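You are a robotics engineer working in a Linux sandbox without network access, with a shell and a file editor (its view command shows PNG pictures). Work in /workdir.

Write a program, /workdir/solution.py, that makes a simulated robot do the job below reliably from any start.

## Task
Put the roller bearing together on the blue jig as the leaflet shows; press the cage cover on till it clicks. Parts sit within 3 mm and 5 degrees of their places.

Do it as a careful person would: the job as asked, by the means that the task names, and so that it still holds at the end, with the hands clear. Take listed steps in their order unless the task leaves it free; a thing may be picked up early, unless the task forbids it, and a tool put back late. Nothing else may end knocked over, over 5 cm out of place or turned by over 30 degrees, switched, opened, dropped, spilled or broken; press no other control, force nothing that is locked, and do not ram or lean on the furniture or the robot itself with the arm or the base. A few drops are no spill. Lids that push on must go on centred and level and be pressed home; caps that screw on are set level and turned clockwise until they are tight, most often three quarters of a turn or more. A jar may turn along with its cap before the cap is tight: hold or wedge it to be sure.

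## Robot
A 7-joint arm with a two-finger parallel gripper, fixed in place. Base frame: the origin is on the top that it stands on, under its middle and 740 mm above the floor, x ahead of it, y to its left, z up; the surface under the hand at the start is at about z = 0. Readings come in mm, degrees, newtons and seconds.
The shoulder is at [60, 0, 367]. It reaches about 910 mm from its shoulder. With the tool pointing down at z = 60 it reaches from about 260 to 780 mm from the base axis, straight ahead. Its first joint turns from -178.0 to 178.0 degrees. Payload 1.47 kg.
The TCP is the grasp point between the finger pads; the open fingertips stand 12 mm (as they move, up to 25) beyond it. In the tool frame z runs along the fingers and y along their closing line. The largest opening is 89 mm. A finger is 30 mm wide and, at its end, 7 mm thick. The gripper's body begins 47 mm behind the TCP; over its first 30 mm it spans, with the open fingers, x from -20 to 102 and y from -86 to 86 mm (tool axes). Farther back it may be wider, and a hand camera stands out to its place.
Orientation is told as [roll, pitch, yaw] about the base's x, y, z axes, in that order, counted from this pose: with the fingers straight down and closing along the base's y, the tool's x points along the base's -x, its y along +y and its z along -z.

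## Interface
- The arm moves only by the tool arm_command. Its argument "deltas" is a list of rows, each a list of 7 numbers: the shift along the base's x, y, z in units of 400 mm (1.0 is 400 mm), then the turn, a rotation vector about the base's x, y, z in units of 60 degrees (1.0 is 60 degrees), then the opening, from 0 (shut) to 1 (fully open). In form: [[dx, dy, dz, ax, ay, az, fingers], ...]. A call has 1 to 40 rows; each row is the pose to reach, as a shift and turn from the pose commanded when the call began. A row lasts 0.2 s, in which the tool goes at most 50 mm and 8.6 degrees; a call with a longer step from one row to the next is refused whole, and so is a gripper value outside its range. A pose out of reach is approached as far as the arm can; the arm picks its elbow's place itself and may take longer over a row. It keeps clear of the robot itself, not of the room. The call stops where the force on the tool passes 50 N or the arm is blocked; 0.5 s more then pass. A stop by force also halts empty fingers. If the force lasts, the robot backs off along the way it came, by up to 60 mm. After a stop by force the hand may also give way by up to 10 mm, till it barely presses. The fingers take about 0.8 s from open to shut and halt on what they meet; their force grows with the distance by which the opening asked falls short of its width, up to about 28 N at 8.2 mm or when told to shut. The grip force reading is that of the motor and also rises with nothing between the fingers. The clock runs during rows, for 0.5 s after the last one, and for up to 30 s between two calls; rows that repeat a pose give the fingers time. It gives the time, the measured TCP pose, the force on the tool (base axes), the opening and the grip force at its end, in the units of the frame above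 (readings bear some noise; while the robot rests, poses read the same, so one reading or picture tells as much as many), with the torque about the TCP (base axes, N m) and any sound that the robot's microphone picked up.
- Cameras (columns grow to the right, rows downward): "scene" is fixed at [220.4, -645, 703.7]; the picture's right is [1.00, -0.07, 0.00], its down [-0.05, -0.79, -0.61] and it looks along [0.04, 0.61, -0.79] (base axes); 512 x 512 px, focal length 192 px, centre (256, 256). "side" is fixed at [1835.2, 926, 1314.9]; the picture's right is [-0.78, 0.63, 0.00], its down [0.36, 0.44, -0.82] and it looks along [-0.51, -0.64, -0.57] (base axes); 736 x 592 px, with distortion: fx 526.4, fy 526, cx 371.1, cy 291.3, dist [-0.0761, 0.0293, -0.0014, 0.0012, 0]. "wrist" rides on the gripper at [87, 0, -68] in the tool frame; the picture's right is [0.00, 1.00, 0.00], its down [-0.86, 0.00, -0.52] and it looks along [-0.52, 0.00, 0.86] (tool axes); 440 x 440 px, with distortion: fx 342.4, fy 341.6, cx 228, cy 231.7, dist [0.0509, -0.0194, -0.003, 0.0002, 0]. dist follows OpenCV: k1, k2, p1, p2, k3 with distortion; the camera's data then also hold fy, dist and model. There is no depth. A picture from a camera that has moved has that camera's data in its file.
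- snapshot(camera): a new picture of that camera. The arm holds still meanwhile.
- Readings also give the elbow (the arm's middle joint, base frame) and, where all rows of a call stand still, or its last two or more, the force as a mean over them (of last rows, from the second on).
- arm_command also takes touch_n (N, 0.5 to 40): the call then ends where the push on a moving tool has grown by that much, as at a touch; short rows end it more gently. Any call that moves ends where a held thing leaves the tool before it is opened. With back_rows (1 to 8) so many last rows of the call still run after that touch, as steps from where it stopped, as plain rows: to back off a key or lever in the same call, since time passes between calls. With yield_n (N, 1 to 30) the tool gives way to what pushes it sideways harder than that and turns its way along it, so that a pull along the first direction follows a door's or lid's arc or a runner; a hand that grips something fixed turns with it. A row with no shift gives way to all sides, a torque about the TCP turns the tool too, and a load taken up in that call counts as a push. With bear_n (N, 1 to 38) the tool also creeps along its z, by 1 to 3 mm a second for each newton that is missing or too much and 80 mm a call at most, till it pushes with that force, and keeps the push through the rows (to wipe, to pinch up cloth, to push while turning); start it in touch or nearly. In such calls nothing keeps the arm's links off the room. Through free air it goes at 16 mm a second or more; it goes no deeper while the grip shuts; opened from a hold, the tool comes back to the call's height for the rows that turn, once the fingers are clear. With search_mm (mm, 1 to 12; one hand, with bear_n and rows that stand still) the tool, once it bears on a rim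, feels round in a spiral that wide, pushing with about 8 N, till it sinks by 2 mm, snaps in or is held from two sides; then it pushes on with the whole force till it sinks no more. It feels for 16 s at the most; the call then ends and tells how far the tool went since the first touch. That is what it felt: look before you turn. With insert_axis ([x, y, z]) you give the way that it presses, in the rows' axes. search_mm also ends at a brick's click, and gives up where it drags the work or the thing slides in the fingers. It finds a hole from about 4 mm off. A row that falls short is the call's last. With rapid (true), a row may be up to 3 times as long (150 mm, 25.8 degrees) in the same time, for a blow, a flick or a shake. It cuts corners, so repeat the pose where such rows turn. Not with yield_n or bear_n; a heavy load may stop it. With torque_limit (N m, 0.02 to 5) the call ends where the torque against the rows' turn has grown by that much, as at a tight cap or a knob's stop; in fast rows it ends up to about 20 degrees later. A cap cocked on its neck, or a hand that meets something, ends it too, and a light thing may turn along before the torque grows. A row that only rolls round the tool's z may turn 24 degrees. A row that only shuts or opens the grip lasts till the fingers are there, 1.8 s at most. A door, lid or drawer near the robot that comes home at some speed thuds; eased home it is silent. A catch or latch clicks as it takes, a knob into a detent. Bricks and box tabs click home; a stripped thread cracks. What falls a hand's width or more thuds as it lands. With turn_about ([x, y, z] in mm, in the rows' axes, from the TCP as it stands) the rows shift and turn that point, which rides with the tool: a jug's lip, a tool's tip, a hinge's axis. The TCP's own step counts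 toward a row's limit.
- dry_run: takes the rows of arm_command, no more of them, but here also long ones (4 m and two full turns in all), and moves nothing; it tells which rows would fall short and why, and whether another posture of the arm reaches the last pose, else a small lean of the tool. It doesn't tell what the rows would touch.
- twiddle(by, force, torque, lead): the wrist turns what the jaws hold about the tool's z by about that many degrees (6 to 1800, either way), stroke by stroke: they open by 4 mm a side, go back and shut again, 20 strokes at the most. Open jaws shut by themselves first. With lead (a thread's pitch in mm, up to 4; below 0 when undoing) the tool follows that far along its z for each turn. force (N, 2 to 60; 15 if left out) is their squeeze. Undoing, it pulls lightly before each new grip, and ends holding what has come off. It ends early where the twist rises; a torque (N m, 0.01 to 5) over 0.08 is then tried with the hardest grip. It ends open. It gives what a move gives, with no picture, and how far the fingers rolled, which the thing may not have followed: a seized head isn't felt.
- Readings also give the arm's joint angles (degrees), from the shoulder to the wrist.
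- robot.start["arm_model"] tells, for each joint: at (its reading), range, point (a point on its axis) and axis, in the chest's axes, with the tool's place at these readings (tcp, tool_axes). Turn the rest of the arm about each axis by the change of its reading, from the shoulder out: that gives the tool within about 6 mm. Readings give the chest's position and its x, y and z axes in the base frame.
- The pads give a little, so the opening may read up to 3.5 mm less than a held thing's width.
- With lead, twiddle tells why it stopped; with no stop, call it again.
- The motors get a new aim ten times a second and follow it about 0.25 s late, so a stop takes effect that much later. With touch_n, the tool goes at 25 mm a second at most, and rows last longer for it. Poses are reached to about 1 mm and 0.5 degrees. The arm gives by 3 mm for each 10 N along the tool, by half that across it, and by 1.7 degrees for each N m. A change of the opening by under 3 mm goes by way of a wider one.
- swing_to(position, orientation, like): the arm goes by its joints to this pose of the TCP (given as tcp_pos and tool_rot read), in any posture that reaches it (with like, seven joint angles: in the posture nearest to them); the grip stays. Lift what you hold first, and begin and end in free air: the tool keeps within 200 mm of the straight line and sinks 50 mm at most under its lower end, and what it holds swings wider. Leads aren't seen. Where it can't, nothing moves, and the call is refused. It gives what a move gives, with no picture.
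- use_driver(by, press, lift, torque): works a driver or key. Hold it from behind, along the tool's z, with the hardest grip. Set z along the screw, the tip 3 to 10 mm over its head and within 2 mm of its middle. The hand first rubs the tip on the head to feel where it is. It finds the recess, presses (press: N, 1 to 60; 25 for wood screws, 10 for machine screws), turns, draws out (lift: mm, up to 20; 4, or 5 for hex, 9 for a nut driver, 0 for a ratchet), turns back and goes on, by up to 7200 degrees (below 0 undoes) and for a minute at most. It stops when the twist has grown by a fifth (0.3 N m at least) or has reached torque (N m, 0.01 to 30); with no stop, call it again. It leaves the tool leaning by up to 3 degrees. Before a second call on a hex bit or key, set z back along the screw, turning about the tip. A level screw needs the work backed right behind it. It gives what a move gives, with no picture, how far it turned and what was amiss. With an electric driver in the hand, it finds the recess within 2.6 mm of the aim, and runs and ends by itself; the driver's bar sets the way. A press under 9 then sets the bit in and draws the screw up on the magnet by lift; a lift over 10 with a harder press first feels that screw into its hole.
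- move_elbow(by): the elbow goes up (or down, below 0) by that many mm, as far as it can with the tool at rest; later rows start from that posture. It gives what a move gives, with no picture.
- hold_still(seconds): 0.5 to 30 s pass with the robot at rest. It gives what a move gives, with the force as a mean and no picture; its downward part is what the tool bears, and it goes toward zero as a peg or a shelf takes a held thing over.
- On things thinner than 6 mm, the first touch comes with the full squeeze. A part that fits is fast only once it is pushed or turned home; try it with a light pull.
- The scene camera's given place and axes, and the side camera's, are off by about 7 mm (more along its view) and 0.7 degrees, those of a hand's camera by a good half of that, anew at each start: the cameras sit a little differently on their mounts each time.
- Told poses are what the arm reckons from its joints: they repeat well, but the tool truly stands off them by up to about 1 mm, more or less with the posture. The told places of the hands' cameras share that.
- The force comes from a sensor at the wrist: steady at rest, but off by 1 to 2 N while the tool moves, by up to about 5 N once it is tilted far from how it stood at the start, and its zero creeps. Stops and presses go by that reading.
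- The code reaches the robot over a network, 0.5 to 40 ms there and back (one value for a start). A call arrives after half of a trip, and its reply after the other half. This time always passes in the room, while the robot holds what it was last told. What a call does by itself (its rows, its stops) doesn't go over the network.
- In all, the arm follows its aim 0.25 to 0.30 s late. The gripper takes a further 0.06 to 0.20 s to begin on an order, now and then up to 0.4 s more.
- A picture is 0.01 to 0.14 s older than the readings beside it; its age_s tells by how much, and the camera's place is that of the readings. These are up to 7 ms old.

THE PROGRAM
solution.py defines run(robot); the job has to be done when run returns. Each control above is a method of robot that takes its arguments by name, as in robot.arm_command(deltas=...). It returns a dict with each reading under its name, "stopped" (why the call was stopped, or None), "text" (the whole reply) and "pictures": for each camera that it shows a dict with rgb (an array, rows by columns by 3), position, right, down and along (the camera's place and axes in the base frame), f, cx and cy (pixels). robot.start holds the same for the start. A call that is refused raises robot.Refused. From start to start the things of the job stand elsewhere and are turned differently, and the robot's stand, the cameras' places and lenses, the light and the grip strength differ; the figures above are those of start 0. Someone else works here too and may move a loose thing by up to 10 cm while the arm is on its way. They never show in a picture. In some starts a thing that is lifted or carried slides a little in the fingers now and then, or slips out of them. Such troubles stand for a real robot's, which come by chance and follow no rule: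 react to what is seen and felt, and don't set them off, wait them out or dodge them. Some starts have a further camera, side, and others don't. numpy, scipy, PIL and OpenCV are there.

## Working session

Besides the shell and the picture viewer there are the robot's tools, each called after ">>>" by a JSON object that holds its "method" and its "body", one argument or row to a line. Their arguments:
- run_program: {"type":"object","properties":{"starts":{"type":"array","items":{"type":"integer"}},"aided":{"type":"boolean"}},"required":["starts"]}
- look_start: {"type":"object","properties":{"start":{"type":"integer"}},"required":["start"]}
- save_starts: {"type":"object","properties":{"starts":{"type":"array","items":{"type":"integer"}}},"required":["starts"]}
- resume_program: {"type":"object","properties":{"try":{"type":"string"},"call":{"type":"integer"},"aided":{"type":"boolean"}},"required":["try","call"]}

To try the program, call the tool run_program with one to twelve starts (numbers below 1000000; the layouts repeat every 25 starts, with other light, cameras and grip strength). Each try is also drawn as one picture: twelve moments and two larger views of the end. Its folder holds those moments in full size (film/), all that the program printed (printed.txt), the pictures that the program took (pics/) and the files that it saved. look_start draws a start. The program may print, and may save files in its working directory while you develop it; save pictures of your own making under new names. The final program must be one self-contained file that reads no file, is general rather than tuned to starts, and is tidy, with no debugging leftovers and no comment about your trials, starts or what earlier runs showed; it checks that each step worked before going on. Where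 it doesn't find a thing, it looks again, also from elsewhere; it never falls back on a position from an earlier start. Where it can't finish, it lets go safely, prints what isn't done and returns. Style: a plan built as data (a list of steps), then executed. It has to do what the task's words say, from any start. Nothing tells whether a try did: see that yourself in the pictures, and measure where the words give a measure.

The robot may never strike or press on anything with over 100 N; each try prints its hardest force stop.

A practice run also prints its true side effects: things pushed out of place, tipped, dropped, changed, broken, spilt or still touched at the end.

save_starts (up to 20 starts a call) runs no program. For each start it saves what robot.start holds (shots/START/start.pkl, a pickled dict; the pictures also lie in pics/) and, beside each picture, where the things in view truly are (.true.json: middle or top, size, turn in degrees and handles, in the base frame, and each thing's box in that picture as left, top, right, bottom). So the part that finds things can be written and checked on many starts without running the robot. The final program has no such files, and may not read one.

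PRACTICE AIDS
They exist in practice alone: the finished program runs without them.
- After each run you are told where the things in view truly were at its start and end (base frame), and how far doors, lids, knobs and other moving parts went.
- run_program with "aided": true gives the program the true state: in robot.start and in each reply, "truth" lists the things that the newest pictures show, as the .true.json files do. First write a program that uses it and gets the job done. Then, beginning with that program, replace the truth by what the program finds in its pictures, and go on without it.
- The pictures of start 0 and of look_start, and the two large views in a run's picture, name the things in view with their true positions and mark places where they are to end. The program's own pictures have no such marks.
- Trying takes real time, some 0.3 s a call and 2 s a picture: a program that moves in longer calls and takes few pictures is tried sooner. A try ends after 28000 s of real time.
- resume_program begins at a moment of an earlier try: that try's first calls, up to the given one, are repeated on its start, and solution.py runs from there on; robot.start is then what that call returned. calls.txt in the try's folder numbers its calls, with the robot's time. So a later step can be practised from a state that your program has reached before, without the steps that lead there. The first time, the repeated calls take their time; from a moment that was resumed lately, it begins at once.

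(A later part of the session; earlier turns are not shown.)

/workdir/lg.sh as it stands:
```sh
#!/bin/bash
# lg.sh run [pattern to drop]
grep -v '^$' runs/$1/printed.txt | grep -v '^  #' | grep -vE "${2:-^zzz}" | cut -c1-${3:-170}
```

>>> {"method": "run_program", "body": {
  "starts": [6,31,56,131,156,2,4,7,8,9,10,11],
  "aided": true
}}

```text
start 6: the program ran to its end; ended at 869 s after 625 calls; force stops 0; side effects: none; picture: runs/020_start6/film.png
truly, at the start (base frame, mm): flat steel ring middle [628.0, 228.0, 21.0], turned -4.0 degrees; pronged cage middle [252.0, 364.0, 11.0], turned 0.0 degrees; ribbed inner ring middle [448.0, 436.0, 11.0], turned 91.0 degrees; large outer ring middle [676.0, 377.0, 14.0], turned 20.0 degrees; bearing roller middle [173.0, 395.0, 9.0], turned 94.0 degrees; bearing roller middle [356.0, 146.0, 9.0], turned 140.0 degrees; bearing roller middle [131.0, 389.0, 9.0], turned 135.0 degrees; bearing roller middle [544.0, 150.0, 9.0], turned 156.0 degrees; bearing roller middle [188.0, 254.0, 13.0], turned -15.0 degrees; bearing roller middle [521.0, 374.0, 9.0], turned -84.0 degrees; bearing roller middle [332.0, 364.0, 9.0], turned -27.0 degrees; bearing roller middle [74.0, 261.0, 9.0], turned 39.0 degrees; cage cover middle [742.0, 221.0, 20.0], turned -4.0 degrees; shallow tray middle [225.0, 243.0, 6.0], turned 0.0 degrees
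truly, at the end (base frame, mm): flat steel ring middle [628.0, 227.0, 21.0], turned -2.0 degrees; pronged cage middle [253.0, 365.0, 11.0], turned 0.0 degrees; ribbed inner ring middle [447.0, 437.0, 11.0], turned 91.0 degrees; large outer ring middle [676.0, 375.0, 14.0], turned 23.0 degrees; bearing roller middle [173.0, 395.0, 9.0], turned 94.0 degrees; bearing roller middle [356.0, 146.0, 9.0], turned 140.0 degrees; bearing roller middle [131.0, 389.0, 9.0], turned 135.0 degrees; bearing roller middle [544.0, 150.0, 9.0], turned 156.0 degrees; bearing roller middle [188.0, 254.0, 13.0], turned -15.0 degrees; bearing roller middle [521.0, 374.0, 9.0], turned -84.0 degrees; bearing roller middle [332.0, 364.0, 9.0], turned -27.0 degrees; bearing roller middle [74.0, 261.0, 9.0], turned 39.0 degrees; cage cover middle [744.0, 220.0, 20.0], turned -8.0 degrees; shallow tray middle [225.0, 243.0, 6.0], turned 0.0 degrees; leaflet middle [466.0, 599.0, 133.0], turned -2.0 degrees

start 31: the program ran to its end; ended at 756 s after 533 calls; force stops 0; side effects: none; picture: runs/020_start31/film.png
truly, at the start (base frame, mm): flat steel ring middle [628.0, 228.0, 21.0], turned -4.0 degrees; pronged cage middle [252.0, 364.0, 11.0], turned 0.0 degrees; ribbed inner ring middle [448.0, 436.0, 11.0], turned 91.0 degrees; large outer ring middle [676.0, 377.0, 14.0], turned 20.0 degrees; bearing roller middle [173.0, 395.0, 9.0], turned 94.0 degrees; bearing roller middle [356.0, 146.0, 9.0], turned 140.0 degrees; bearing roller middle [131.0, 389.0, 9.0], turned 135.0 degrees; bearing roller middle [544.0, 150.0, 9.0], turned 156.0 degrees; bearing roller middle [521.0, 374.0, 9.0], turned -84.0 degrees; cage cover middle [742.0, 221.0, 20.0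], turned -4.0 degrees; ring rest middle [693.0, 224.0, 9.0], turned -4.0 degrees; shallow tray middle [225.0, 243.0, 6.0], turned 0.0 degrees
truly, at the end (base frame, mm): flat steel ring middle [626.0, 242.0, 21.0], turned 1.0 degrees; pronged cage middle [289.0, 429.0, 11.0], turned -2.0 degrees; ribbed inner ring middle [447.0, 435.0, 11.0], turned 93.0 degrees; large outer ring middle [677.0, 376.0, 14.0], turned 23.0 degrees; bearing roller middle [173.0, 395.0, 9.0], turned 94.0 degrees; bearing roller middle [356.0, 146.0, 9.0], turned 140.0 degrees; bearing roller middle [131.0, 389.0, 9.0], turned 135.0 degrees; bearing roller middle [544.0, 150.0, 9.0], turned 156.0 degrees; bearing roller middle [188.0, 254.0, 13.0], turned -15.0 degrees; bearing roller middle [332.0, 364.0, 9.0], turned -27.0 degrees; cage cover middle [746.0, 236.0, 20.0], turned 19.0 degrees; shallow tray middle [225.0, 243.0, 6.0], turned 0.0 degrees; leaflet middle [466.0, 599.0, 133.0], turned -2.0 degrees

start 56: the program ran to its end; ended at 935 s after 671 calls; force stops 0; side effects: none; picture: runs/020_start56/film.png
truly, at the start (base frame, mm): flat steel ring middle [628.0, 228.0, 21.0], turned -4.0 degrees; pronged cage middle [252.0, 364.0, 11.0], turned 0.0 degrees; ribbed inner ring middle [448.0, 436.0, 11.0], turned 91.0 degrees; large outer ring middle [676.0, 377.0, 14.0], turned 20.0 degrees; bearing roller middle [173.0, 395.0, 9.0], turned 94.0 degrees; bearing roller middle [356.0, 146.0, 9.0], turned 140.0 degrees; bearing roller middle [131.0, 389.0, 9.0], turned 135.0 degrees; bearing roller middle [544.0, 150.0, 9.0], turned 156.0 degrees; bearing roller middle [332.0, 364.0, 9.0], turned -27.0 degrees; bearing roller middle [74.0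, 261.0, 9.0], turned 39.0 degrees; cage cover middle [742.0, 221.0, 20.0], turned -4.0 degrees; ring rest middle [693.0, 224.0, 9.0], turned -4.0 degrees; shallow tray middle [225.0, 243.0, 6.0], turned 0.0 degrees
truly, at the end (base frame, mm): flat steel ring middle [627.0, 226.0, 21.0], turned -5.0 degrees; pronged cage middle [251.0, 364.0, 11.0], turned 0.0 degrees; ribbed inner ring middle [447.0, 436.0, 11.0], turned 93.0 degrees; large outer ring middle [677.0, 374.0, 14.0], turned 25.0 degrees; bearing roller middle [173.0, 395.0, 9.0], turned 94.0 degrees; bearing roller middle [356.0, 146.0, 9.0], turned 140.0 degrees; bearing roller middle [131.0, 389.0, 9.0], turned 135.0 degrees; bearing roller middle [544.0, 150.0, 9.0], turned 156.0 degrees; bearing roller middle [188.0, 254.0, 13.0], turned -15.0 degrees; bearing roller middle [332.0, 364.0, 9.0], turned -27.0 degrees; bearing roller middle [74.0, 261.0, 9.0], turned 39.0 degrees; cage cover middle [740.0, 219.0, 20.0], turned -5.0 degrees; shallow tray middle [225.0, 243.0, 6.0], turned 0.0 degrees; leaflet middle [466.0, 599.0, 133.0], turned -2.0 degrees

start 131: the program ran to its end; ended at 895 s after 646 calls; force stops 0; side effects: none; picture: runs/020_start131/film.png
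truly, at the start (base frame, mm): flat steel ring middle [628.0, 228.0, 21.0], turned -4.0 degrees; pronged cage middle [252.0, 364.0, 11.0], turned 0.0 degrees; ribbed inner ring middle [448.0, 436.0, 11.0], turned 91.0 degrees; large outer ring middle [676.0, 377.0, 14.0], turned 20.0 degrees; bearing roller middle [173.0, 395.0, 9.0], turned 94.0 degrees; bearing roller middle [356.0, 146.0, 9.0], turned 140.0 degrees; bearing roller middle [131.0, 389.0, 9.0], turned 135.0 degrees; bearing roller middle [544.0, 150.0, 9.0], turned 156.0 degrees; bearing roller middle [188.0, 254.0, 13.0], turned -15.0 degrees; bearing roller middle [521.0, 374.0, 9.0], turned -84.0 degrees; bearing roller middle [332.0, 364.0, 9.0], turned -27.0 degrees; bearing roller middle [74.0, 261.0, 9.0], turned 39.0 degrees; cage cover middle [742.0, 221.0, 20.0], turned -4.0 degrees; shallow tray middle [225.0, 243.0, 6.0], turned 0.0 degrees; leaflet middle [466.0, 599.0, 133.0], turned -2.0 degrees
truly, at the end (base frame, mm): flat steel ring middle [629.0, 228.0, 21.0], turned -4.0 degrees; pronged cage middle [250.0, 364.0, 11.0], turned -1.0 degrees; ribbed inner ring middle [447.0, 435.0, 11.0], turned 93.0 degrees; large outer ring middle [676.0, 374.0, 14.0], turned 25.0 degrees; bearing roller middle [173.0, 395.0, 9.0], turned 94.0 degrees; bearing roller middle [356.0, 146.0, 9.0], turned 140.0 degrees; bearing roller middle [544.0, 150.0, 9.0], turned 156.0 degrees; bearing roller middle [188.0, 254.0, 13.0], turned -15.0 degrees; bearing roller middle [521.0, 374.0, 9.0], turned -84.0 degrees; bearing roller middle [332.0, 364.0, 9.0], turned -27.0 degrees; bearing roller middle [74.0, 261.0, 9.0], turned 39.0 degrees; cage cover middle [743.0, 229.0, 20.0], turned -9.0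 degrees; shallow tray middle [225.0, 243.0, 6.0], turned 0.0 degrees; leaflet middle [466.0, 599.0, 133.0], turned -2.0 degrees

start 156: the program ran to its end; ended at 885 s after 626 calls; force stops 0; side effects: none; picture: runs/020_start156/film.png
truly, at the start (base frame, mm): flat steel ring middle [628.0, 228.0, 21.0], turned -4.0 degrees; pronged cage middle [252.0, 364.0, 11.0], turned 0.0 degrees; ribbed inner ring middle [448.0, 436.0, 11.0], turned 91.0 degrees; large outer ring middle [676.0, 377.0, 14.0], turned 20.0 degrees; bearing roller middle [173.0, 395.0, 9.0], turned 94.0 degrees; bearing roller middle [356.0, 146.0, 9.0], turned 140.0 degrees; bearing roller middle [131.0, 389.0, 9.0], turned 135.0 degrees; bearing roller middle [544.0, 150.0, 9.0], turned 156.0 degrees; bearing roller middle [188.0, 254.0, 13.0], turned -15.0 degrees; bearing roller middle [521.0, 374.0, 9.0], turned -84.0 degrees; bearing roller middle [332.0, 364.0, 9.0], turned -27.0 degrees; bearing roller middle [74.0, 261.0, 9.0], turned 39.0 degrees; cage cover middle [742.0, 221.0, 20.0], turned -4.0 degrees; ring rest middle [693.0, 224.0, 9.0], turned -4.0 degrees; shallow tray middle [225.0, 243.0, 6.0], turned 0.0 degrees; leaflet middle [466.0, 599.0, 133.0], turned -2.0 degrees
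truly, at the end (base frame, mm): flat steel ring middle [625.0, 226.0, 21.0], turned -3.0 degrees; pronged cage middle [250.0, 363.0, 11.0], turned 0.0 degrees; ribbed inner ring middle [448.0, 436.0, 11.0], turned 93.0 degrees; large outer ring middle [677.0, 375.0, 14.0], turned 24.0 degrees; bearing roller middle [173.0, 395.0, 9.0], turned 94.0 degrees; bearing roller middle [356.0, 146.0, 9.0], turned 140.0 degrees; bearing roller middle [131.0, 389.0, 9.0], turned 135.0 degrees; bearing roller middle [544.0, 150.0, 9.0], turned 156.0 degrees; bearing roller middle [188.0, 254.0, 13.0], turned -15.0 degrees; bearing roller middle [521.0, 374.0, 9.0], turned -84.0 degrees; bearing roller middle [332.0, 364.0, 9.0], turned -27.0 degrees; bearing roller middle [74.0, 261.0, 9.0], turned 39.0 degrees; cage cover middle [746.0, 241.0, 20.0], turned -3.0 degrees; shallow tray middle [225.0, 243.0, 6.0], turned 0.0 degrees; leaflet middle [466.0, 599.0, 133.0], turned -2.0 degrees

start 2: the program ran to its end; ended at 882 s after 609 calls; force stops 0; side effects: none; picture: runs/020_start2/film.png
truly, at the start (base frame, mm): flat steel ring middle [667.0, 232.0, 21.0], turned 37.0 degrees; pronged cage middle [416.0, 217.0, 11.0], turned 134.0 degrees; ribbed inner ring middle [535.0, 351.0, 11.0], turned -157.0 degrees; large outer ring middle [672.0, 459.0, 14.0], turned 49.0 degrees; bearing roller middle [234.0, 90.0, 9.0], turned 132.0 degrees; bearing roller middle [607.0, 43.0, 9.0], turned -122.0 degrees; bearing roller middle [294.0, 8.0, 9.0], turned 60.0 degrees; bearing roller middle [632.0, -41.0, 9.0], turned -154.0 degrees; bearing roller middle [325.0, 115.0, 9.0], turned 149.0 degrees; bearing roller middle [452.0, -249.0,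 9.0], turned 167.0 degrees; bearing roller middle [402.0, -95.0, 13.0], turned -123.0 degrees; bearing roller middle [318.0, -20.0, 9.0], turned 19.0 degrees; cage cover middle [759.0, 301.0, 20.0], turned 37.0 degrees; leaflet middle [288.0, 346.0, 133.0], turned 48.0 degrees; shallow tray middle [376.0, -58.0, 6.0], turned 45.0 degrees
truly, at the end (base frame, mm): flat steel ring middle [667.0, 231.0, 21.0], turned 39.0 degrees; pronged cage middle [416.0, 217.0, 11.0], turned 134.0 degrees; ribbed inner ring middle [537.0, 352.0, 11.0], turned -159.0 degrees; large outer ring middle [671.0, 459.0, 14.0], turned 51.0 degrees; bearing roller middle [234.0, 90.0, 9.0], turned 132.0 degrees; bearing roller middle [607.0, 43.0, 9.0], turned -122.0 degrees; bearing roller middle [294.0, 8.0, 9.0], turned 60.0 degrees; bearing roller middle [632.0, -41.0, 9.0], turned -154.0 degrees; bearing roller middle [325.0, 115.0, 9.0], turned 149.0 degrees; bearing roller middle [452.0, -249.0, 9.0], turned 167.0 degrees; bearing roller middle [402.0, -95.0, 13.0], turned -123.0 degrees; bearing roller middle [318.0, -20.0, 9.0], turned 19.0 degrees; cage cover middle [762.0, 302.0, 20.0], turned 40.0 degrees; leaflet middle [288.0, 346.0, 133.0], turned 48.0 degrees; shallow tray middle [376.0, -58.0, 6.0], turned 45.0 degrees; ring rest middle [719.0, 271.0, 9.0], turned 37.0 degrees

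start 4: the program ran to its end; ended at 733 s after 521 calls; force stops 0; side effects: none; picture: runs/020_start4/film.png
truly, at the start (base frame, mm): flat steel ring middle [655.0, 271.0, 21.0], turned 49.0 degrees; pronged cage middle [251.0, 129.0, 11.0], turned 0.0 degrees; ribbed inner ring middle [522.0, 314.0, 11.0], turned -90.0 degrees; large outer ring middle [571.0, 443.0, 14.0], turned 137.0 degrees; bearing roller middle [581.0, 72.0, 9.0], turned -156.0 degrees; bearing roller middle [419.0, 234.0, 9.0], turned 82.0 degrees; bearing roller middle [723.0, 157.0, 9.0], turned 145.0 degrees; bearing roller middle [366.0, 190.0, 9.0], turned 154.0 degrees; bearing roller middle [361.0, 254.0, 9.0], turned -24.0 degrees; cage cover middle [730.0, 359.0, 20.0], turned 49.0 degrees; leaflet middle [300.0, 436.0, 133.0], turned 43.0 degrees; shallow tray middle [360.0, 20.0, 6.0], turned 48.0 degrees
truly, at the end (base frame, mm): flat steel ring middle [655.0, 270.0, 21.0], turned 49.0 degrees; pronged cage middle [250.0, 126.0, 11.0], turned 0.0 degrees; ribbed inner ring middle [522.0, 315.0, 11.0], turned -89.0 degrees; large outer ring middle [572.0, 440.0, 14.0], turned 142.0 degrees; bearing roller middle [308.0, 27.0, 13.0], turned 114.0 degrees; cage cover middle [750.0, 334.0, 17.0], turned 47.0 degrees; shallow tray middle [360.0, 20.0, 6.0], turned 48.0 degrees; leaflet middle [300.0, 436.0, 133.0], turned 43.0 degrees

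start 7: the program ran to its end; ended at 937 s after 663 calls; force stops 0; side effects: none; picture: runs/020_start7/film.png
truly, at the start (base frame, mm): flat steel ring middle [682.0, -287.0, 21.0], turned 22.0 degrees; pronged cage middle [377.0, -52.0, 11.0], turned -162.0 degrees; ribbed inner ring middle [601.0, -64.0, 11.0], turned 105.0 degrees; large outer ring middle [805.0, -49.0, 14.0], turned 44.0 degrees; bearing roller middle [251.0, -173.0, 13.0], turned 73.0 degrees; bearing roller middle [261.0, -24.0, 9.0], turned -61.0 degrees; bearing roller middle [376.0, -457.0, 9.0], turned -166.0 degrees; bearing roller middle [181.0, -172.0, 13.0], turned 78.0 degrees; bearing roller middle [505.0, -343.0, 9.0], turned -3.0 degrees; bearing roller middle [322.0, -314.0, 9.0], turned -159.0 degrees; bearing roller middle [485.0, -78.0, 9.0], turned 168.0 degrees; bearing roller middle [472.0, -396.0, 9.0], turned 142.0 degrees; cage cover middle [789.0, -243.0, 20.0], turned 22.0 degrees; shallow tray middle [262.0, -196.0, 6.0], turned 4.0 degrees
truly, at the end (base frame, mm): flat steel ring middle [675.0, -264.0, 21.0], turned 7.0 degrees; pronged cage middle [385.0, -49.0, 11.0], turned -162.0 degrees; ribbed inner ring middle [603.0, -63.0, 11.0], turned 104.0 degrees; large outer ring middle [803.0, -51.0, 14.0], turned 52.0 degrees; bearing roller middle [251.0, -173.0, 13.0], turned 73.0 degrees; bearing roller middle [261.0, -24.0, 9.0], turned -61.0 degrees; bearing roller middle [376.0, -457.0, 9.0], turned -166.0 degrees; bearing roller middle [181.0, -172.0, 13.0], turned 78.0 degrees; bearing roller middle [505.0, -343.0, 9.0], turned -3.0 degrees; bearing roller middle [322.0, -314.0, 9.0], turned -159.0 degrees; bearing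 roller middle [485.0, -78.0, 9.0], turned 168.0 degrees; bearing roller middle [472.0, -396.0, 9.0], turned 142.0 degrees; cage cover middle [774.0, -269.0, 20.0], turned -13.0 degrees; leaflet middle [485.0, 129.0, 133.0], turned -3.0 degrees; shallow tray middle [262.0, -196.0, 6.0], turned 4.0 degrees; ring rest middle [741.0, -253.0, 9.0], turned 10.0 degrees

start 8: the program ran to its end; ended at 776 s after 547 calls; force stops 0; side effects: none; picture: runs/020_start8/film.png
truly, at the start (base frame, mm): flat steel ring middle [645.0, 177.0, 21.0], turned 45.0 degrees; pronged cage middle [234.0, 3.0, 11.0], turned -143.0 degrees; ribbed inner ring middle [591.0, 4.0, 11.0], turned -85.0 degrees; large outer ring middle [598.0, 373.0, 14.0], turned -120.0 degrees; bearing roller middle [475.0, -217.0, 9.0], turned 141.0 degrees; bearing roller middle [381.0, 178.0, 9.0], turned -123.0 degrees; bearing roller middle [588.0, 107.0, 9.0], turned 176.0 degrees; bearing roller middle [331.0, 35.0, 9.0], turned -95.0 degrees; bearing roller middle [342.0, -46.0, 13.0], turned 86.0 degrees; bearing roller middle [392.0, -221.0, 9.0], turned -143.0 degrees; bearing roller middle [392.0, -57.0, 13.0], turned -63.0 degrees; bearing roller middle [510.0, -90.0, 9.0], turned -17.0 degrees; cage cover middle [726.0, 258.0, 20.0], turned 45.0 degrees; leaflet middle [288.0, 345.0, 133.0], turned 46.0 degrees; ring rest middle [691.0, 223.0, 9.0], turned 45.0 degrees
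truly, at the end (base frame, mm): flat steel ring middle [643.0, 178.0, 21.0], turned 44.0 degrees; pronged cage middle [233.0, 2.0, 11.0], turned -151.0 degrees; ribbed inner ring middle [592.0, 5.0, 11.0], turned -86.0 degrees; large outer ring middle [599.0, 372.0, 14.0], turned -122.0 degrees; bearing roller middle [475.0, -217.0, 9.0], turned 141.0 degrees; bearing roller middle [381.0, 178.0, 9.0], turned -123.0 degrees; bearing roller middle [588.0, 107.0, 9.0], turned 176.0 degrees; bearing roller middle [331.0, 35.0, 9.0], turned -95.0 degrees; bearing roller middle [342.0, -46.0, 13.0], turned 86.0 degrees; bearing roller middle [392.0, -221.0, 9.0], turned -143.0 degrees; bearing roller middle [392.0, -57.0, 13.0], turned -63.0 degrees; bearing roller middle [510.0, -90.0, 9.0], turned -17.0 degrees; cage cover middle [726.0, 259.0, 20.0], turned 45.0 degrees; shallow tray middle [328.0, -95.0, 6.0], turned 46.0 degrees; leaflet middle [288.0, 345.0, 133.0], turned 46.0 degrees

start 9: the program ran to its end; ended at 776 s after 552 calls; force stops 0; side effects: none; picture: runs/020_start9/film.png
truly, at the start (base frame, mm): flat steel ring middle [254.0, 251.0, 21.0], turned -90.0 degrees; pronged cage middle [407.0, 749.0, 11.0], turned -72.0 degrees; ribbed inner ring middle [136.0, 448.0, 11.0], turned -55.0 degrees; large outer ring middle [395.0, 154.0, 14.0], turned 22.0 degrees; bearing roller middle [365.0, 573.0, 9.0], turned 80.0 degrees; bearing roller middle [402.0, 626.0, 9.0], turned 68.0 degrees; bearing roller middle [88.0, 778.0, 9.0], turned -35.0 degrees; bearing roller middle [378.0, 523.0, 9.0], turned -166.0 degrees; bearing roller middle [132.0, 643.0, 9.0], turned 177.0 degrees; bearing roller middle [383.0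, 405.0, 9.0], turned 177.0 degrees; bearing roller middle [141.0, 357.0, 9.0], turned -119.0 degrees; bearing roller middle [154.0, 567.0, 9.0], turned 109.0 degrees; cage cover middle [254.0, 136.0, 20.0], turned -90.0 degrees; ring rest middle [254.0, 186.0, 9.0], turned -90.0 degrees
truly, at the end (base frame, mm): flat steel ring middle [249.0, 250.0, 21.0], turned -96.0 degrees; pronged cage middle [408.0, 749.0, 11.0], turned -72.0 degrees; ribbed inner ring middle [137.0, 449.0, 11.0], turned -54.0 degrees; large outer ring middle [393.0, 154.0, 14.0], turned 23.0 degrees; bearing roller middle [88.0, 778.0, 9.0], turned -35.0 degrees; bearing roller middle [132.0, 643.0, 9.0], turned 177.0 degrees; cage cover middle [254.0, 136.0, 20.0], turned -90.0 degrees; shallow tray middle [243.0, 675.0, 6.0], turned -90.0 degrees; leaflet middle [595.0, 469.0, 133.0], turned -89.0 degrees

start 10: the program ran to its end; ended at 859 s after 604 calls; force stops 0; side effects: none; picture: runs/020_start10/film.png
truly, at the start (base frame, mm): flat steel ring middle [528.0, 332.0, 21.0], turned 65.0 degrees; pronged cage middle [272.0, 352.0, 11.0], turned -11.0 degrees; ribbed inner ring middle [358.0, 434.0, 11.0], turned -153.0 degrees; large outer ring middle [476.0, 572.0, 14.0], turned 153.0 degrees; bearing roller middle [216.0, 140.0, 9.0], turned 175.0 degrees; bearing roller middle [448.0, 166.0, 9.0], turned -83.0 degrees; bearing roller middle [144.0, 74.0, 9.0], turned -42.0 degrees; bearing roller middle [307.0, -23.0, 13.0], turned 162.0 degrees; bearing roller middle [439.0, 117.0, 9.0], turned -107.0 degrees; bearing roller middle [453.0, 73.0, 9.0], turned -3.0 degrees; bearing roller middle [509.0, 185.0, 9.0], turned -144.0 degrees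; cage cover middle [576.0, 436.0, 20.0], turned 65.0 degrees; shallow tray middle [276.0, -27.0, 6.0], turned 55.0 degrees
truly, at the end (base frame, mm): flat steel ring middle [529.0, 332.0, 21.0], turned 68.0 degrees; pronged cage middle [273.0, 351.0, 11.0], turned -11.0 degrees; ribbed inner ring middle [359.0, 434.0, 11.0], turned -153.0 degrees; large outer ring middle [476.0, 571.0, 14.0], turned 158.0 degrees; bearing roller middle [216.0, 140.0, 9.0], turned 175.0 degrees; bearing roller middle [229.0, 261.0, 9.0], turned -96.0 degrees; bearing roller middle [448.0, 166.0, 9.0], turned -83.0 degrees; bearing roller middle [144.0, 74.0, 9.0], turned -42.0 degrees; bearing roller middle [307.0, -23.0, 13.0], turned 162.0 degrees; bearing roller middle [439.0, 117.0, 9.0], turned -107.0 degrees; bearing roller middle [453.0, 73.0, 9.0], turned -3.0 degrees; bearing roller middle [509.0, 185.0, 9.0], turned -144.0 degrees; cage cover middle [575.0, 436.0, 20.0], turned 66.0 degrees; leaflet middle [109.0, 454.0, 133.0], turned 48.0 degrees; ring rest middle [555.0, 391.0, 9.0], turned 65.0 degrees; shallow tray middle [276.0, -27.0, 6.0], turned 55.0 degrees

start 11: the program ran to its end; ended at 868 s after 603 calls; force stops 0; side effects: none; picture: runs/020_start11/film.png
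truly, at the start (base frame, mm): flat steel ring middle [717.0, 230.0, 21.0], turned 43.0 degrees; pronged cage middle [322.0, 153.0, 11.0], turned -51.0 degrees; ribbed inner ring middle [445.0, 269.0, 11.0], turned -166.0 degrees; large outer ring middle [652.0, 413.0, 14.0], turned 114.0 degrees; bearing roller middle [432.0, -244.0, 9.0], turned 108.0 degrees; bearing roller middle [640.0, 64.0, 9.0], turned -101.0 degrees; bearing roller middle [411.0, 184.0, 9.0], turned 134.0 degrees; bearing roller middle [251.0, 77.0, 9.0], turned 154.0 degrees; bearing roller middle [520.0, -180.0, 9.0], turned 173.0 degrees; bearing roller middle [265.0, 5.0, 9.0], turned -29.0 degrees; bearing roller middle [693.0, 49.0, 9.0], turned 132.0 degrees; cage cover middle [801.0, 308.0, 20.0], turned 43.0 degrees; leaflet middle [360.0, 426.0, 133.0], turned 46.0 degrees
truly, at the end (base frame, mm): flat steel ring middle [715.0, 231.0, 21.0], turned 42.0 degrees; pronged cage middle [324.0, 155.0, 11.0], turned -51.0 degrees; ribbed inner ring middle [445.0, 271.0, 11.0], turned -164.0 degrees; large outer ring middle [651.0, 414.0, 14.0], turned 119.0 degrees; bearing roller middle [432.0, -244.0, 9.0], turned 108.0 degrees; bearing roller middle [411.0, 184.0, 9.0], turned 134.0 degrees; bearing roller middle [251.0, 77.0, 9.0], turned 154.0 degrees; bearing roller middle [520.0, -180.0, 9.0], turned 173.0 degrees; bearing roller middle [265.0, 5.0, 9.0], turned -29.0 degrees; cage cover middle [801.0, 311.0, 20.0], turned 41.0 degrees; shallow tray middle [432.0, -33.0, 6.0], turned 47.0 degrees; leaflet middle [360.0, 426.0, 133.0], turned 46.0 degrees
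```

```bash
cd /workdir; for r in 6 31 56 131 156 2 4 7 8 9 10 11; do echo "-- $r"; ./lg.sh 020_start$r '^   pin|^cpu|[0-9] \[\]$' 500; done
```

```text
-- 6
X flat steel ring 18 ['15:SLIP from [628. 228.  23.] -> [([627.0, 227.0, 21.0], 0)]']
X cage cover 18 ['2:slide 1.3']
X pronged cage 14 ['5:slide 1.2']
-- 31
X cage cover 18 ['10:SLIP from [741. 222.  23.] -> [([746.0, 236.0, 20.0], 180)]']
X pronged cage 0 ['NOTSEEN']
-- 56
X flat steel ring 18 ['6:SLIP from [628. 227.  23.] -> [([627.0, 227.0, 21.0], 0)]', '12:SLIP from [627. 227.  23.] -> [([627.0, 227.0, 21.0], 0)]']
X cage cover 18 ['9:SLIP from [741. 220.  23.] -> [([739.0, 221.0, 20.0], 0)]']
X large outer ring 14 ['4:slide 2.0']
-- 131
X cage cover 18 ['13:SLIP from [742. 221.  23.] -> [([743.0, 229.0, 20.0], 0)]']
X pronged cage 14 ['0:SLIP from [252. 363.  22.] -> [([251.0, 364.0, 11.0], 0)]', '1:slide 7.6']
-- 156
X cage cover 18 ['17:SLIP from [741. 221.  23.] -> [([746.0, 239.0, 20.0], 0)]']
-- 2
X large outer ring 14 ['1:slide 2.1', '2:slide 1.5']
-- 4
X cage cover 2 ['2:SLIP from [731. 357.  23.] -> [([750.0, 334.0, 17.0], 19)]', 'NOTSEEN']
-- 7
X cage cover 10 ['10:SLIP from [ 787. -245.   23.] -> [([774.0, -269.0, 20.0], 19)]', 'NOTSEEN']
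X large outer ring 14 ['3:slide 1.3', '4:SLIP from [804. -50.  27.] -> [([805.0, -49.0, 14.0], 0)]']
X pronged cage 14 ['2:SLIP from [377. -51.  22.] -> [([381.0, -48.0, 11.0], 0)]', '4:SLIP from [380. -48.  22.] -> [([382.0, -47.0, 11.0], 0)]', '8:slide 1.4', '9:SLIP from [381. -47.  22.] -> [([385.0, -48.0, 11.0], 0)]']
-- 8
X flat steel ring 18 ['9:SLIP from [644. 177.  23.] -> [([643.0, 179.0, 21.0], 0)]']
X large outer ring 1 ['T the arm stopped on its way: stopped in row 1: the held thing left the tool; the commanded pose is now the measured one']
X pronged cage 14 ['7:slide 1.7']
-- 9
X flat steel ring 18 ['3:SLIP from [252. 250.  23.] -> [([251.0, 252.0, 21.0], 0)]']
X cage cover 0 ["the arm stopped on its way: stopped in row 3: the arm was blocked (arm near the robot's body); the commanded pose is now the measured one"]
X ribbed inner ring 14 ['13:SLIP from [137. 445.  22.] -> [([138.0, 449.0, 11.0], 0)]']
X large outer ring 14 ['13:slide 7.0']
X pronged cage 13 ['2:slide 3.1', '13:SLIP from [408. 748.  22.] -> [([408.0, 749.0, 11.0], 0)]', 'NOTSEEN']
-- 10
-- 11
X pronged cage 14 ['6:slide 1.3']
```

```bash
cd /workdir; L() { grep -v '^$' runs/$1/printed.txt | grep -v "dry every" ; }; L 020_start8 | grep -B9 "X large outer" | cut -c1-190; echo; L 020_start9 | grep -B6 "X cage cover" | cut -c1-230; echo; L 020_start7 | grep -B22 "X cage cover" | cut -c1-190; L 020_start9 | grep -B14 "X pronged" | cut -c1-190
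```

```text
   pin large outer ring [-0.23 -0.42  0.01] 27.1 0.97 0.98
  #441 arm_c 4  t612.4 [572.5 418.0 54.4] [-0.1 0.0 -149.9] F[-0.1 -0.2 -0.3] w26.2 g0.1 J[33 60 9 73 -11 49 14]  
  #442 arm_c 4  t613.7 [571.9 417.5 54.9] [-0.1 0.0 -149.9] F[-0.1 -0.2 -0.3] w26.2 g0.1 J[33 59 9 73 -11 48 14]  
  #443 arm_c 8 {'touch_n': 4.0} t615.9 [571.4 417.2 38.6] [-0.1 0.0 -149.9] F[-0.2 -0.2 -0.2] w26.2 g0.2 J[33 61 9 72 -11 47 15]  
  #444 arm_c 1  t617.0 [571.8 417.1 38.6] [0.0 0.0 -150.0] F[-0.1 -0.7 -0.2] w10.5 g27.8 J[33 61 9 72 -11 47 15]  {'mean force': [-0.29 -0.74 0.28]}
  #445 arm_c 7  t619.0 [571.6 417.7 93.6] [0.0 -0.2 -150.0] F[-0.1 -0.1 -5.7] w10.5 g28.1 J[33 55 10 74 -10 52 14]  
  #446 arm_c 3  t620.2 [571.9 417.4 101.4] [0.0 -0.2 -150.0] F[-0.2 -0.1 -5.8] w10.5 g28.2 J[32 54 10 74 -10 53 14]  
  #447 arm_c 5  t622.8 [572.0 416.4 51.1] [0.2 -0.1 -150.0] F[-0.2 0.0 0.6] w0.0 g21.3 J[33 60 9 73 -11 48 15] stopped in row 5: the held thing left the tool; the commanded pose is  
  #448 arm_c 5  t623.5 [571.9 416.3 51.1] [0.2 0.0 -150.0] F[-0.2 -0.2 0.2] w0.0 g20.4 J[33 60 9 73 -11 48 15] stopped in row 1: the held thing left the tool; the commanded pose is  
X large outer ring 1 ['T the arm stopped on its way: stopped in row 1: the held thing left the tool; the commanded pose is now the measured one']

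X flat steel ring 18 ['3:SLIP from [252. 250.  23.] -> [([251.0, 252.0, 21.0], 0)]']
  #222 move_ 0 {'by': 150} t304.3 [249.4 249.4 72.5] [-0.5 0.1 -90.0] F[-0.4 -0.7 0.4] w72.1 g0.2 J[14 14 31 158 -33 12 -14]  {'out of reach approached as far as the arm can': 'row 1'}
  #223 arm_c 1  t305.5 [249.4 249.4 72.5] [-0.5 0.1 -90.0] F[-0.2 -0.7 0.2] w88.9 g0.1 J[14 14 31 158 -33 12 -14]  {'mean force': [-0.13 -0.68 0.28]}
  #226 arm_c 5  t307.9 [252.7 134.2 136.9] [-0.5 0.0 -89.8] F[-0.3 -0.4 0.0] w88.9 g0.0 J[6 -25 39 174 32 30 -77]  
  #227 snap 39
  #228 arm_c 5  t309.1 [253.1 133.7 105.4] [-0.9 -0.3 -90.0] F[-0.4 -0.2 0.3] w88.9 g0.1 J[1 -12 43 174 30 18 -75] stopped in row 3: the arm was blocked (arm near the robot's body); the 
X cage cover 0 ["the arm stopped on its way: stopped in row 3: the arm was blocked (arm near the robot's body); the commanded pose is now the measured one"]

  #259 arm_c 3  t360.1 [775.2 -244.9 76.2] [0.1 17.7 180.0] F[0.4 0.3 -0.9] w86.7 g26.9 J[-23 67 4 59 4 37 -24]  
  #260 arm_c 4  t361.6 [783.3 -244.6 42.8] [0.1 17.8 -180.0] F[0.2 0.3 -0.8] w86.7 g26.7 J[-22 75 4 51 4 38 -24]  
  #261 arm_c 6 {'touch_n': 4.0} t363.4 [783.1 -244.6 30.6] [0.1 17.7 -180.0] F[0.1 0.4 -0.3] w86.7 g27.1 J[-22 77 4 50 4 37 -24]  
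  #262 arm_c 1  t364.7 [783.0 -244.6 30.5] [0.1 17.7 -180.0] F[0.2 0.4 0.1] w89.0 g0.2 J[-22 77 4 50 4 37 -24]  {'mean force': [0.16 0.33 0.0]}
  #263 arm_c 1  t366.2 [783.0 -244.6 30.7] [0.2 17.7 -180.0] F[0.0 0.4 0.5] w86.7 g27.6 J[-22 77 4 50 3 37 -24]  {'mean force': [-0.08 0.41 0.43]}
  #264 arm_c 5  t367.8 [774.9 -244.9 68.3] [0.2 17.7 -180.0] F[0.3 0.1 -1.0] w86.7 g27.9 J[-23 68 4 58 4 36 -24]  
  #265 arm_c 3  t369.0 [774.7 -244.7 76.5] [0.2 17.7 -180.0] F[0.2 0.5 -1.1] w86.7 g27.2 J[-23 67 4 59 4 37 -24]  
  #266 arm_c 4  t371.1 [783.9 -244.9 43.7] [0.2 17.7 -180.0] F[0.1 0.6 -1.0] w86.7 g27.7 J[-22 75 4 51 3 38 -24]  
  #267 arm_c 6 {'touch_n': 4.0} t372.9 [783.7 -244.8 31.4] [0.2 17.7 -180.0] F[0.1 0.5 -0.7] w86.7 g27.6 J[-22 77 4 49 3 38 -24]  
  #268 arm_c 1  t374.2 [783.7 -244.8 31.4] [0.2 17.7 -180.0] F[0.1 0.4 0.2] w89.0 g0.0 J[-22 77 4 49 3 38 -24]  {'mean force': [0.24 0.35 -0.04]}
  #269 arm_c 1  t375.9 [787.7 -248.0 42.8] [0.3 18.6 -179.7] F[-1.2 1.6 5.1] w42.9 g27.7 J[-22 76 5 49 4 38 -24] stopped in row 1: the held thing left the tool; the commanded pose is  {'mean
  #270 arm_c 5  t376.8 [787.6 -248.2 47.8] [0.6 18.9 -179.8] F[-0.3 -1.4 2.5] w11.2 g27.4 J[-22 75 4 51 4 37 -24] stopped in row 3: the held thing left the tool; the commanded pose is  
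  #271 arm_c 5  t378.4 [779.4 -247.2 79.6] [-0.2 18.7 180.0] F[0.4 0.2 -1.0] w11.2 g27.6 J[-23 68 5 58 4 37 -25]  
  #272 arm_c 1  t379.9 [779.7 -247.1 80.0] [-0.2 18.8 180.0] F[0.1 0.0 0.2] w88.3 g0.1 J[-23 68 5 58 4 37 -25]  {'mean force': [0.13 0.15 0.15]}
  #274 arm_c 8  t382.1 [665.5 -203.5 298.7] [-0.3 30.9 161.3] F[0.3 0.2 0.7] w89.0 g0.0 J[-15 17 -4 113 4 19 -3]  
  #275 snap 36
  #276 snap 37
  #279 arm_c 7  t385.3 [701.4 -218.3 120.3] [0.1 41.7 165.3] F[0.1 0.5 0.4] w89.0 g0.0 J[-27 46 9 110 4 -17 -13]  
  #280 snap 38
  #281 arm_c 1  t386.1 [701.4 -218.5 120.3] [0.1 41.7 165.3] F[-0.1 0.3 0.4] w89.0 g0.1 J[-27 46 9 110 4 -17 -13]  {'mean force': [0.01 0.29 0.39]}
  #284 arm_c 5  t388.0 [738.0 -270.6 129.3] [0.0 17.6 179.9] F[0.2 0.1 0.5] w89.0 g0.1 J[-32 56 12 73 -4 36 -23]  
  #285 snap 39
X cage cover 10 ['10:SLIP from [ 787. -245.   23.] -> [([774.0, -269.0, 20.0], 19)]', 'NOTSEEN']
  #535 arm_c 4  t764.1 [384.4 701.5 79.9] [-0.1 50.4 -116.8] F[-0.5 -0.9 0.3] w0.0 g22.4 J[68 67 -3 82 3 -19 1]  {'mean force': [-0.51 -0.88 0.32]}
  #536 arm_c 1  t765.9 [384.4 701.6 79.8] [-0.1 50.5 -116.8] F[-0.4 -0.9 0.3] w88.9 g0.2 J[68 67 -3 81 3 -19 1]  {'mean force': [-0.55 -0.95 0.29]}
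  #538 arm_c 9  t768.3 [329.8 579.4 300.3] [0.3 31.2 -114.8] F[-0.7 -0.7 0.2] w88.9 g0.1 J[66 17 -2 113 0 19 0]  
  #539 snap 51
  #540 snap 52
  #543 arm_c 8  t771.7 [387.2 649.8 100.3] [0.5 49.9 -101.7] F[-0.4 -0.9 0.7] w88.9 g0.0 J[39 62 26 97 -9 -20 -26]  
  #544 snap 53
  #545 move_ 0 {'by': 150} t772.6 [387.5 649.6 99.9] [0.4 49.9 -101.7] F[-0.1 -1.3 0.3] w88.9 g0.1 J[39 62 26 97 -9 -20 -26]  {'out of reach approached as far as the arm can': 'row 1'}
  #546 arm_c 1  t773.4 [387.5 649.6 99.9] [0.4 49.9 -101.7] F[-0.1 -1.1 0.6] w88.9 g0.0 J[39 62 26 97 -9 -20 -26]  {'mean force': [-0.14 -1.18 0.45]}
  #549 arm_c 4  t774.9 [377.4 680.0 98.4] [0.1 42.0 -115.1] F[-0.2 -1.1 0.3] w88.9 g0.0 J[66 58 2 88 15 -9 -15]  
  #550 snap 54
  #551 arm_c 4  t776.4 [397.0 725.4 43.2] [0.5 42.0 -116.2] F[-0.4 -1.0 0.6] w88.9 g0.1 J[70 77 -5 63 16 -1 -10]  
  #552 snap 55
   pin pronged cage [0.01 0.01 2.  ] 22.0 0.83 0.5
X pronged cage 13 ['2:slide 3.1', '13:SLIP from [408. 748.  22.] -> [([408.0, 749.0, 11.0], 0)]', 'NOTSEEN']
```

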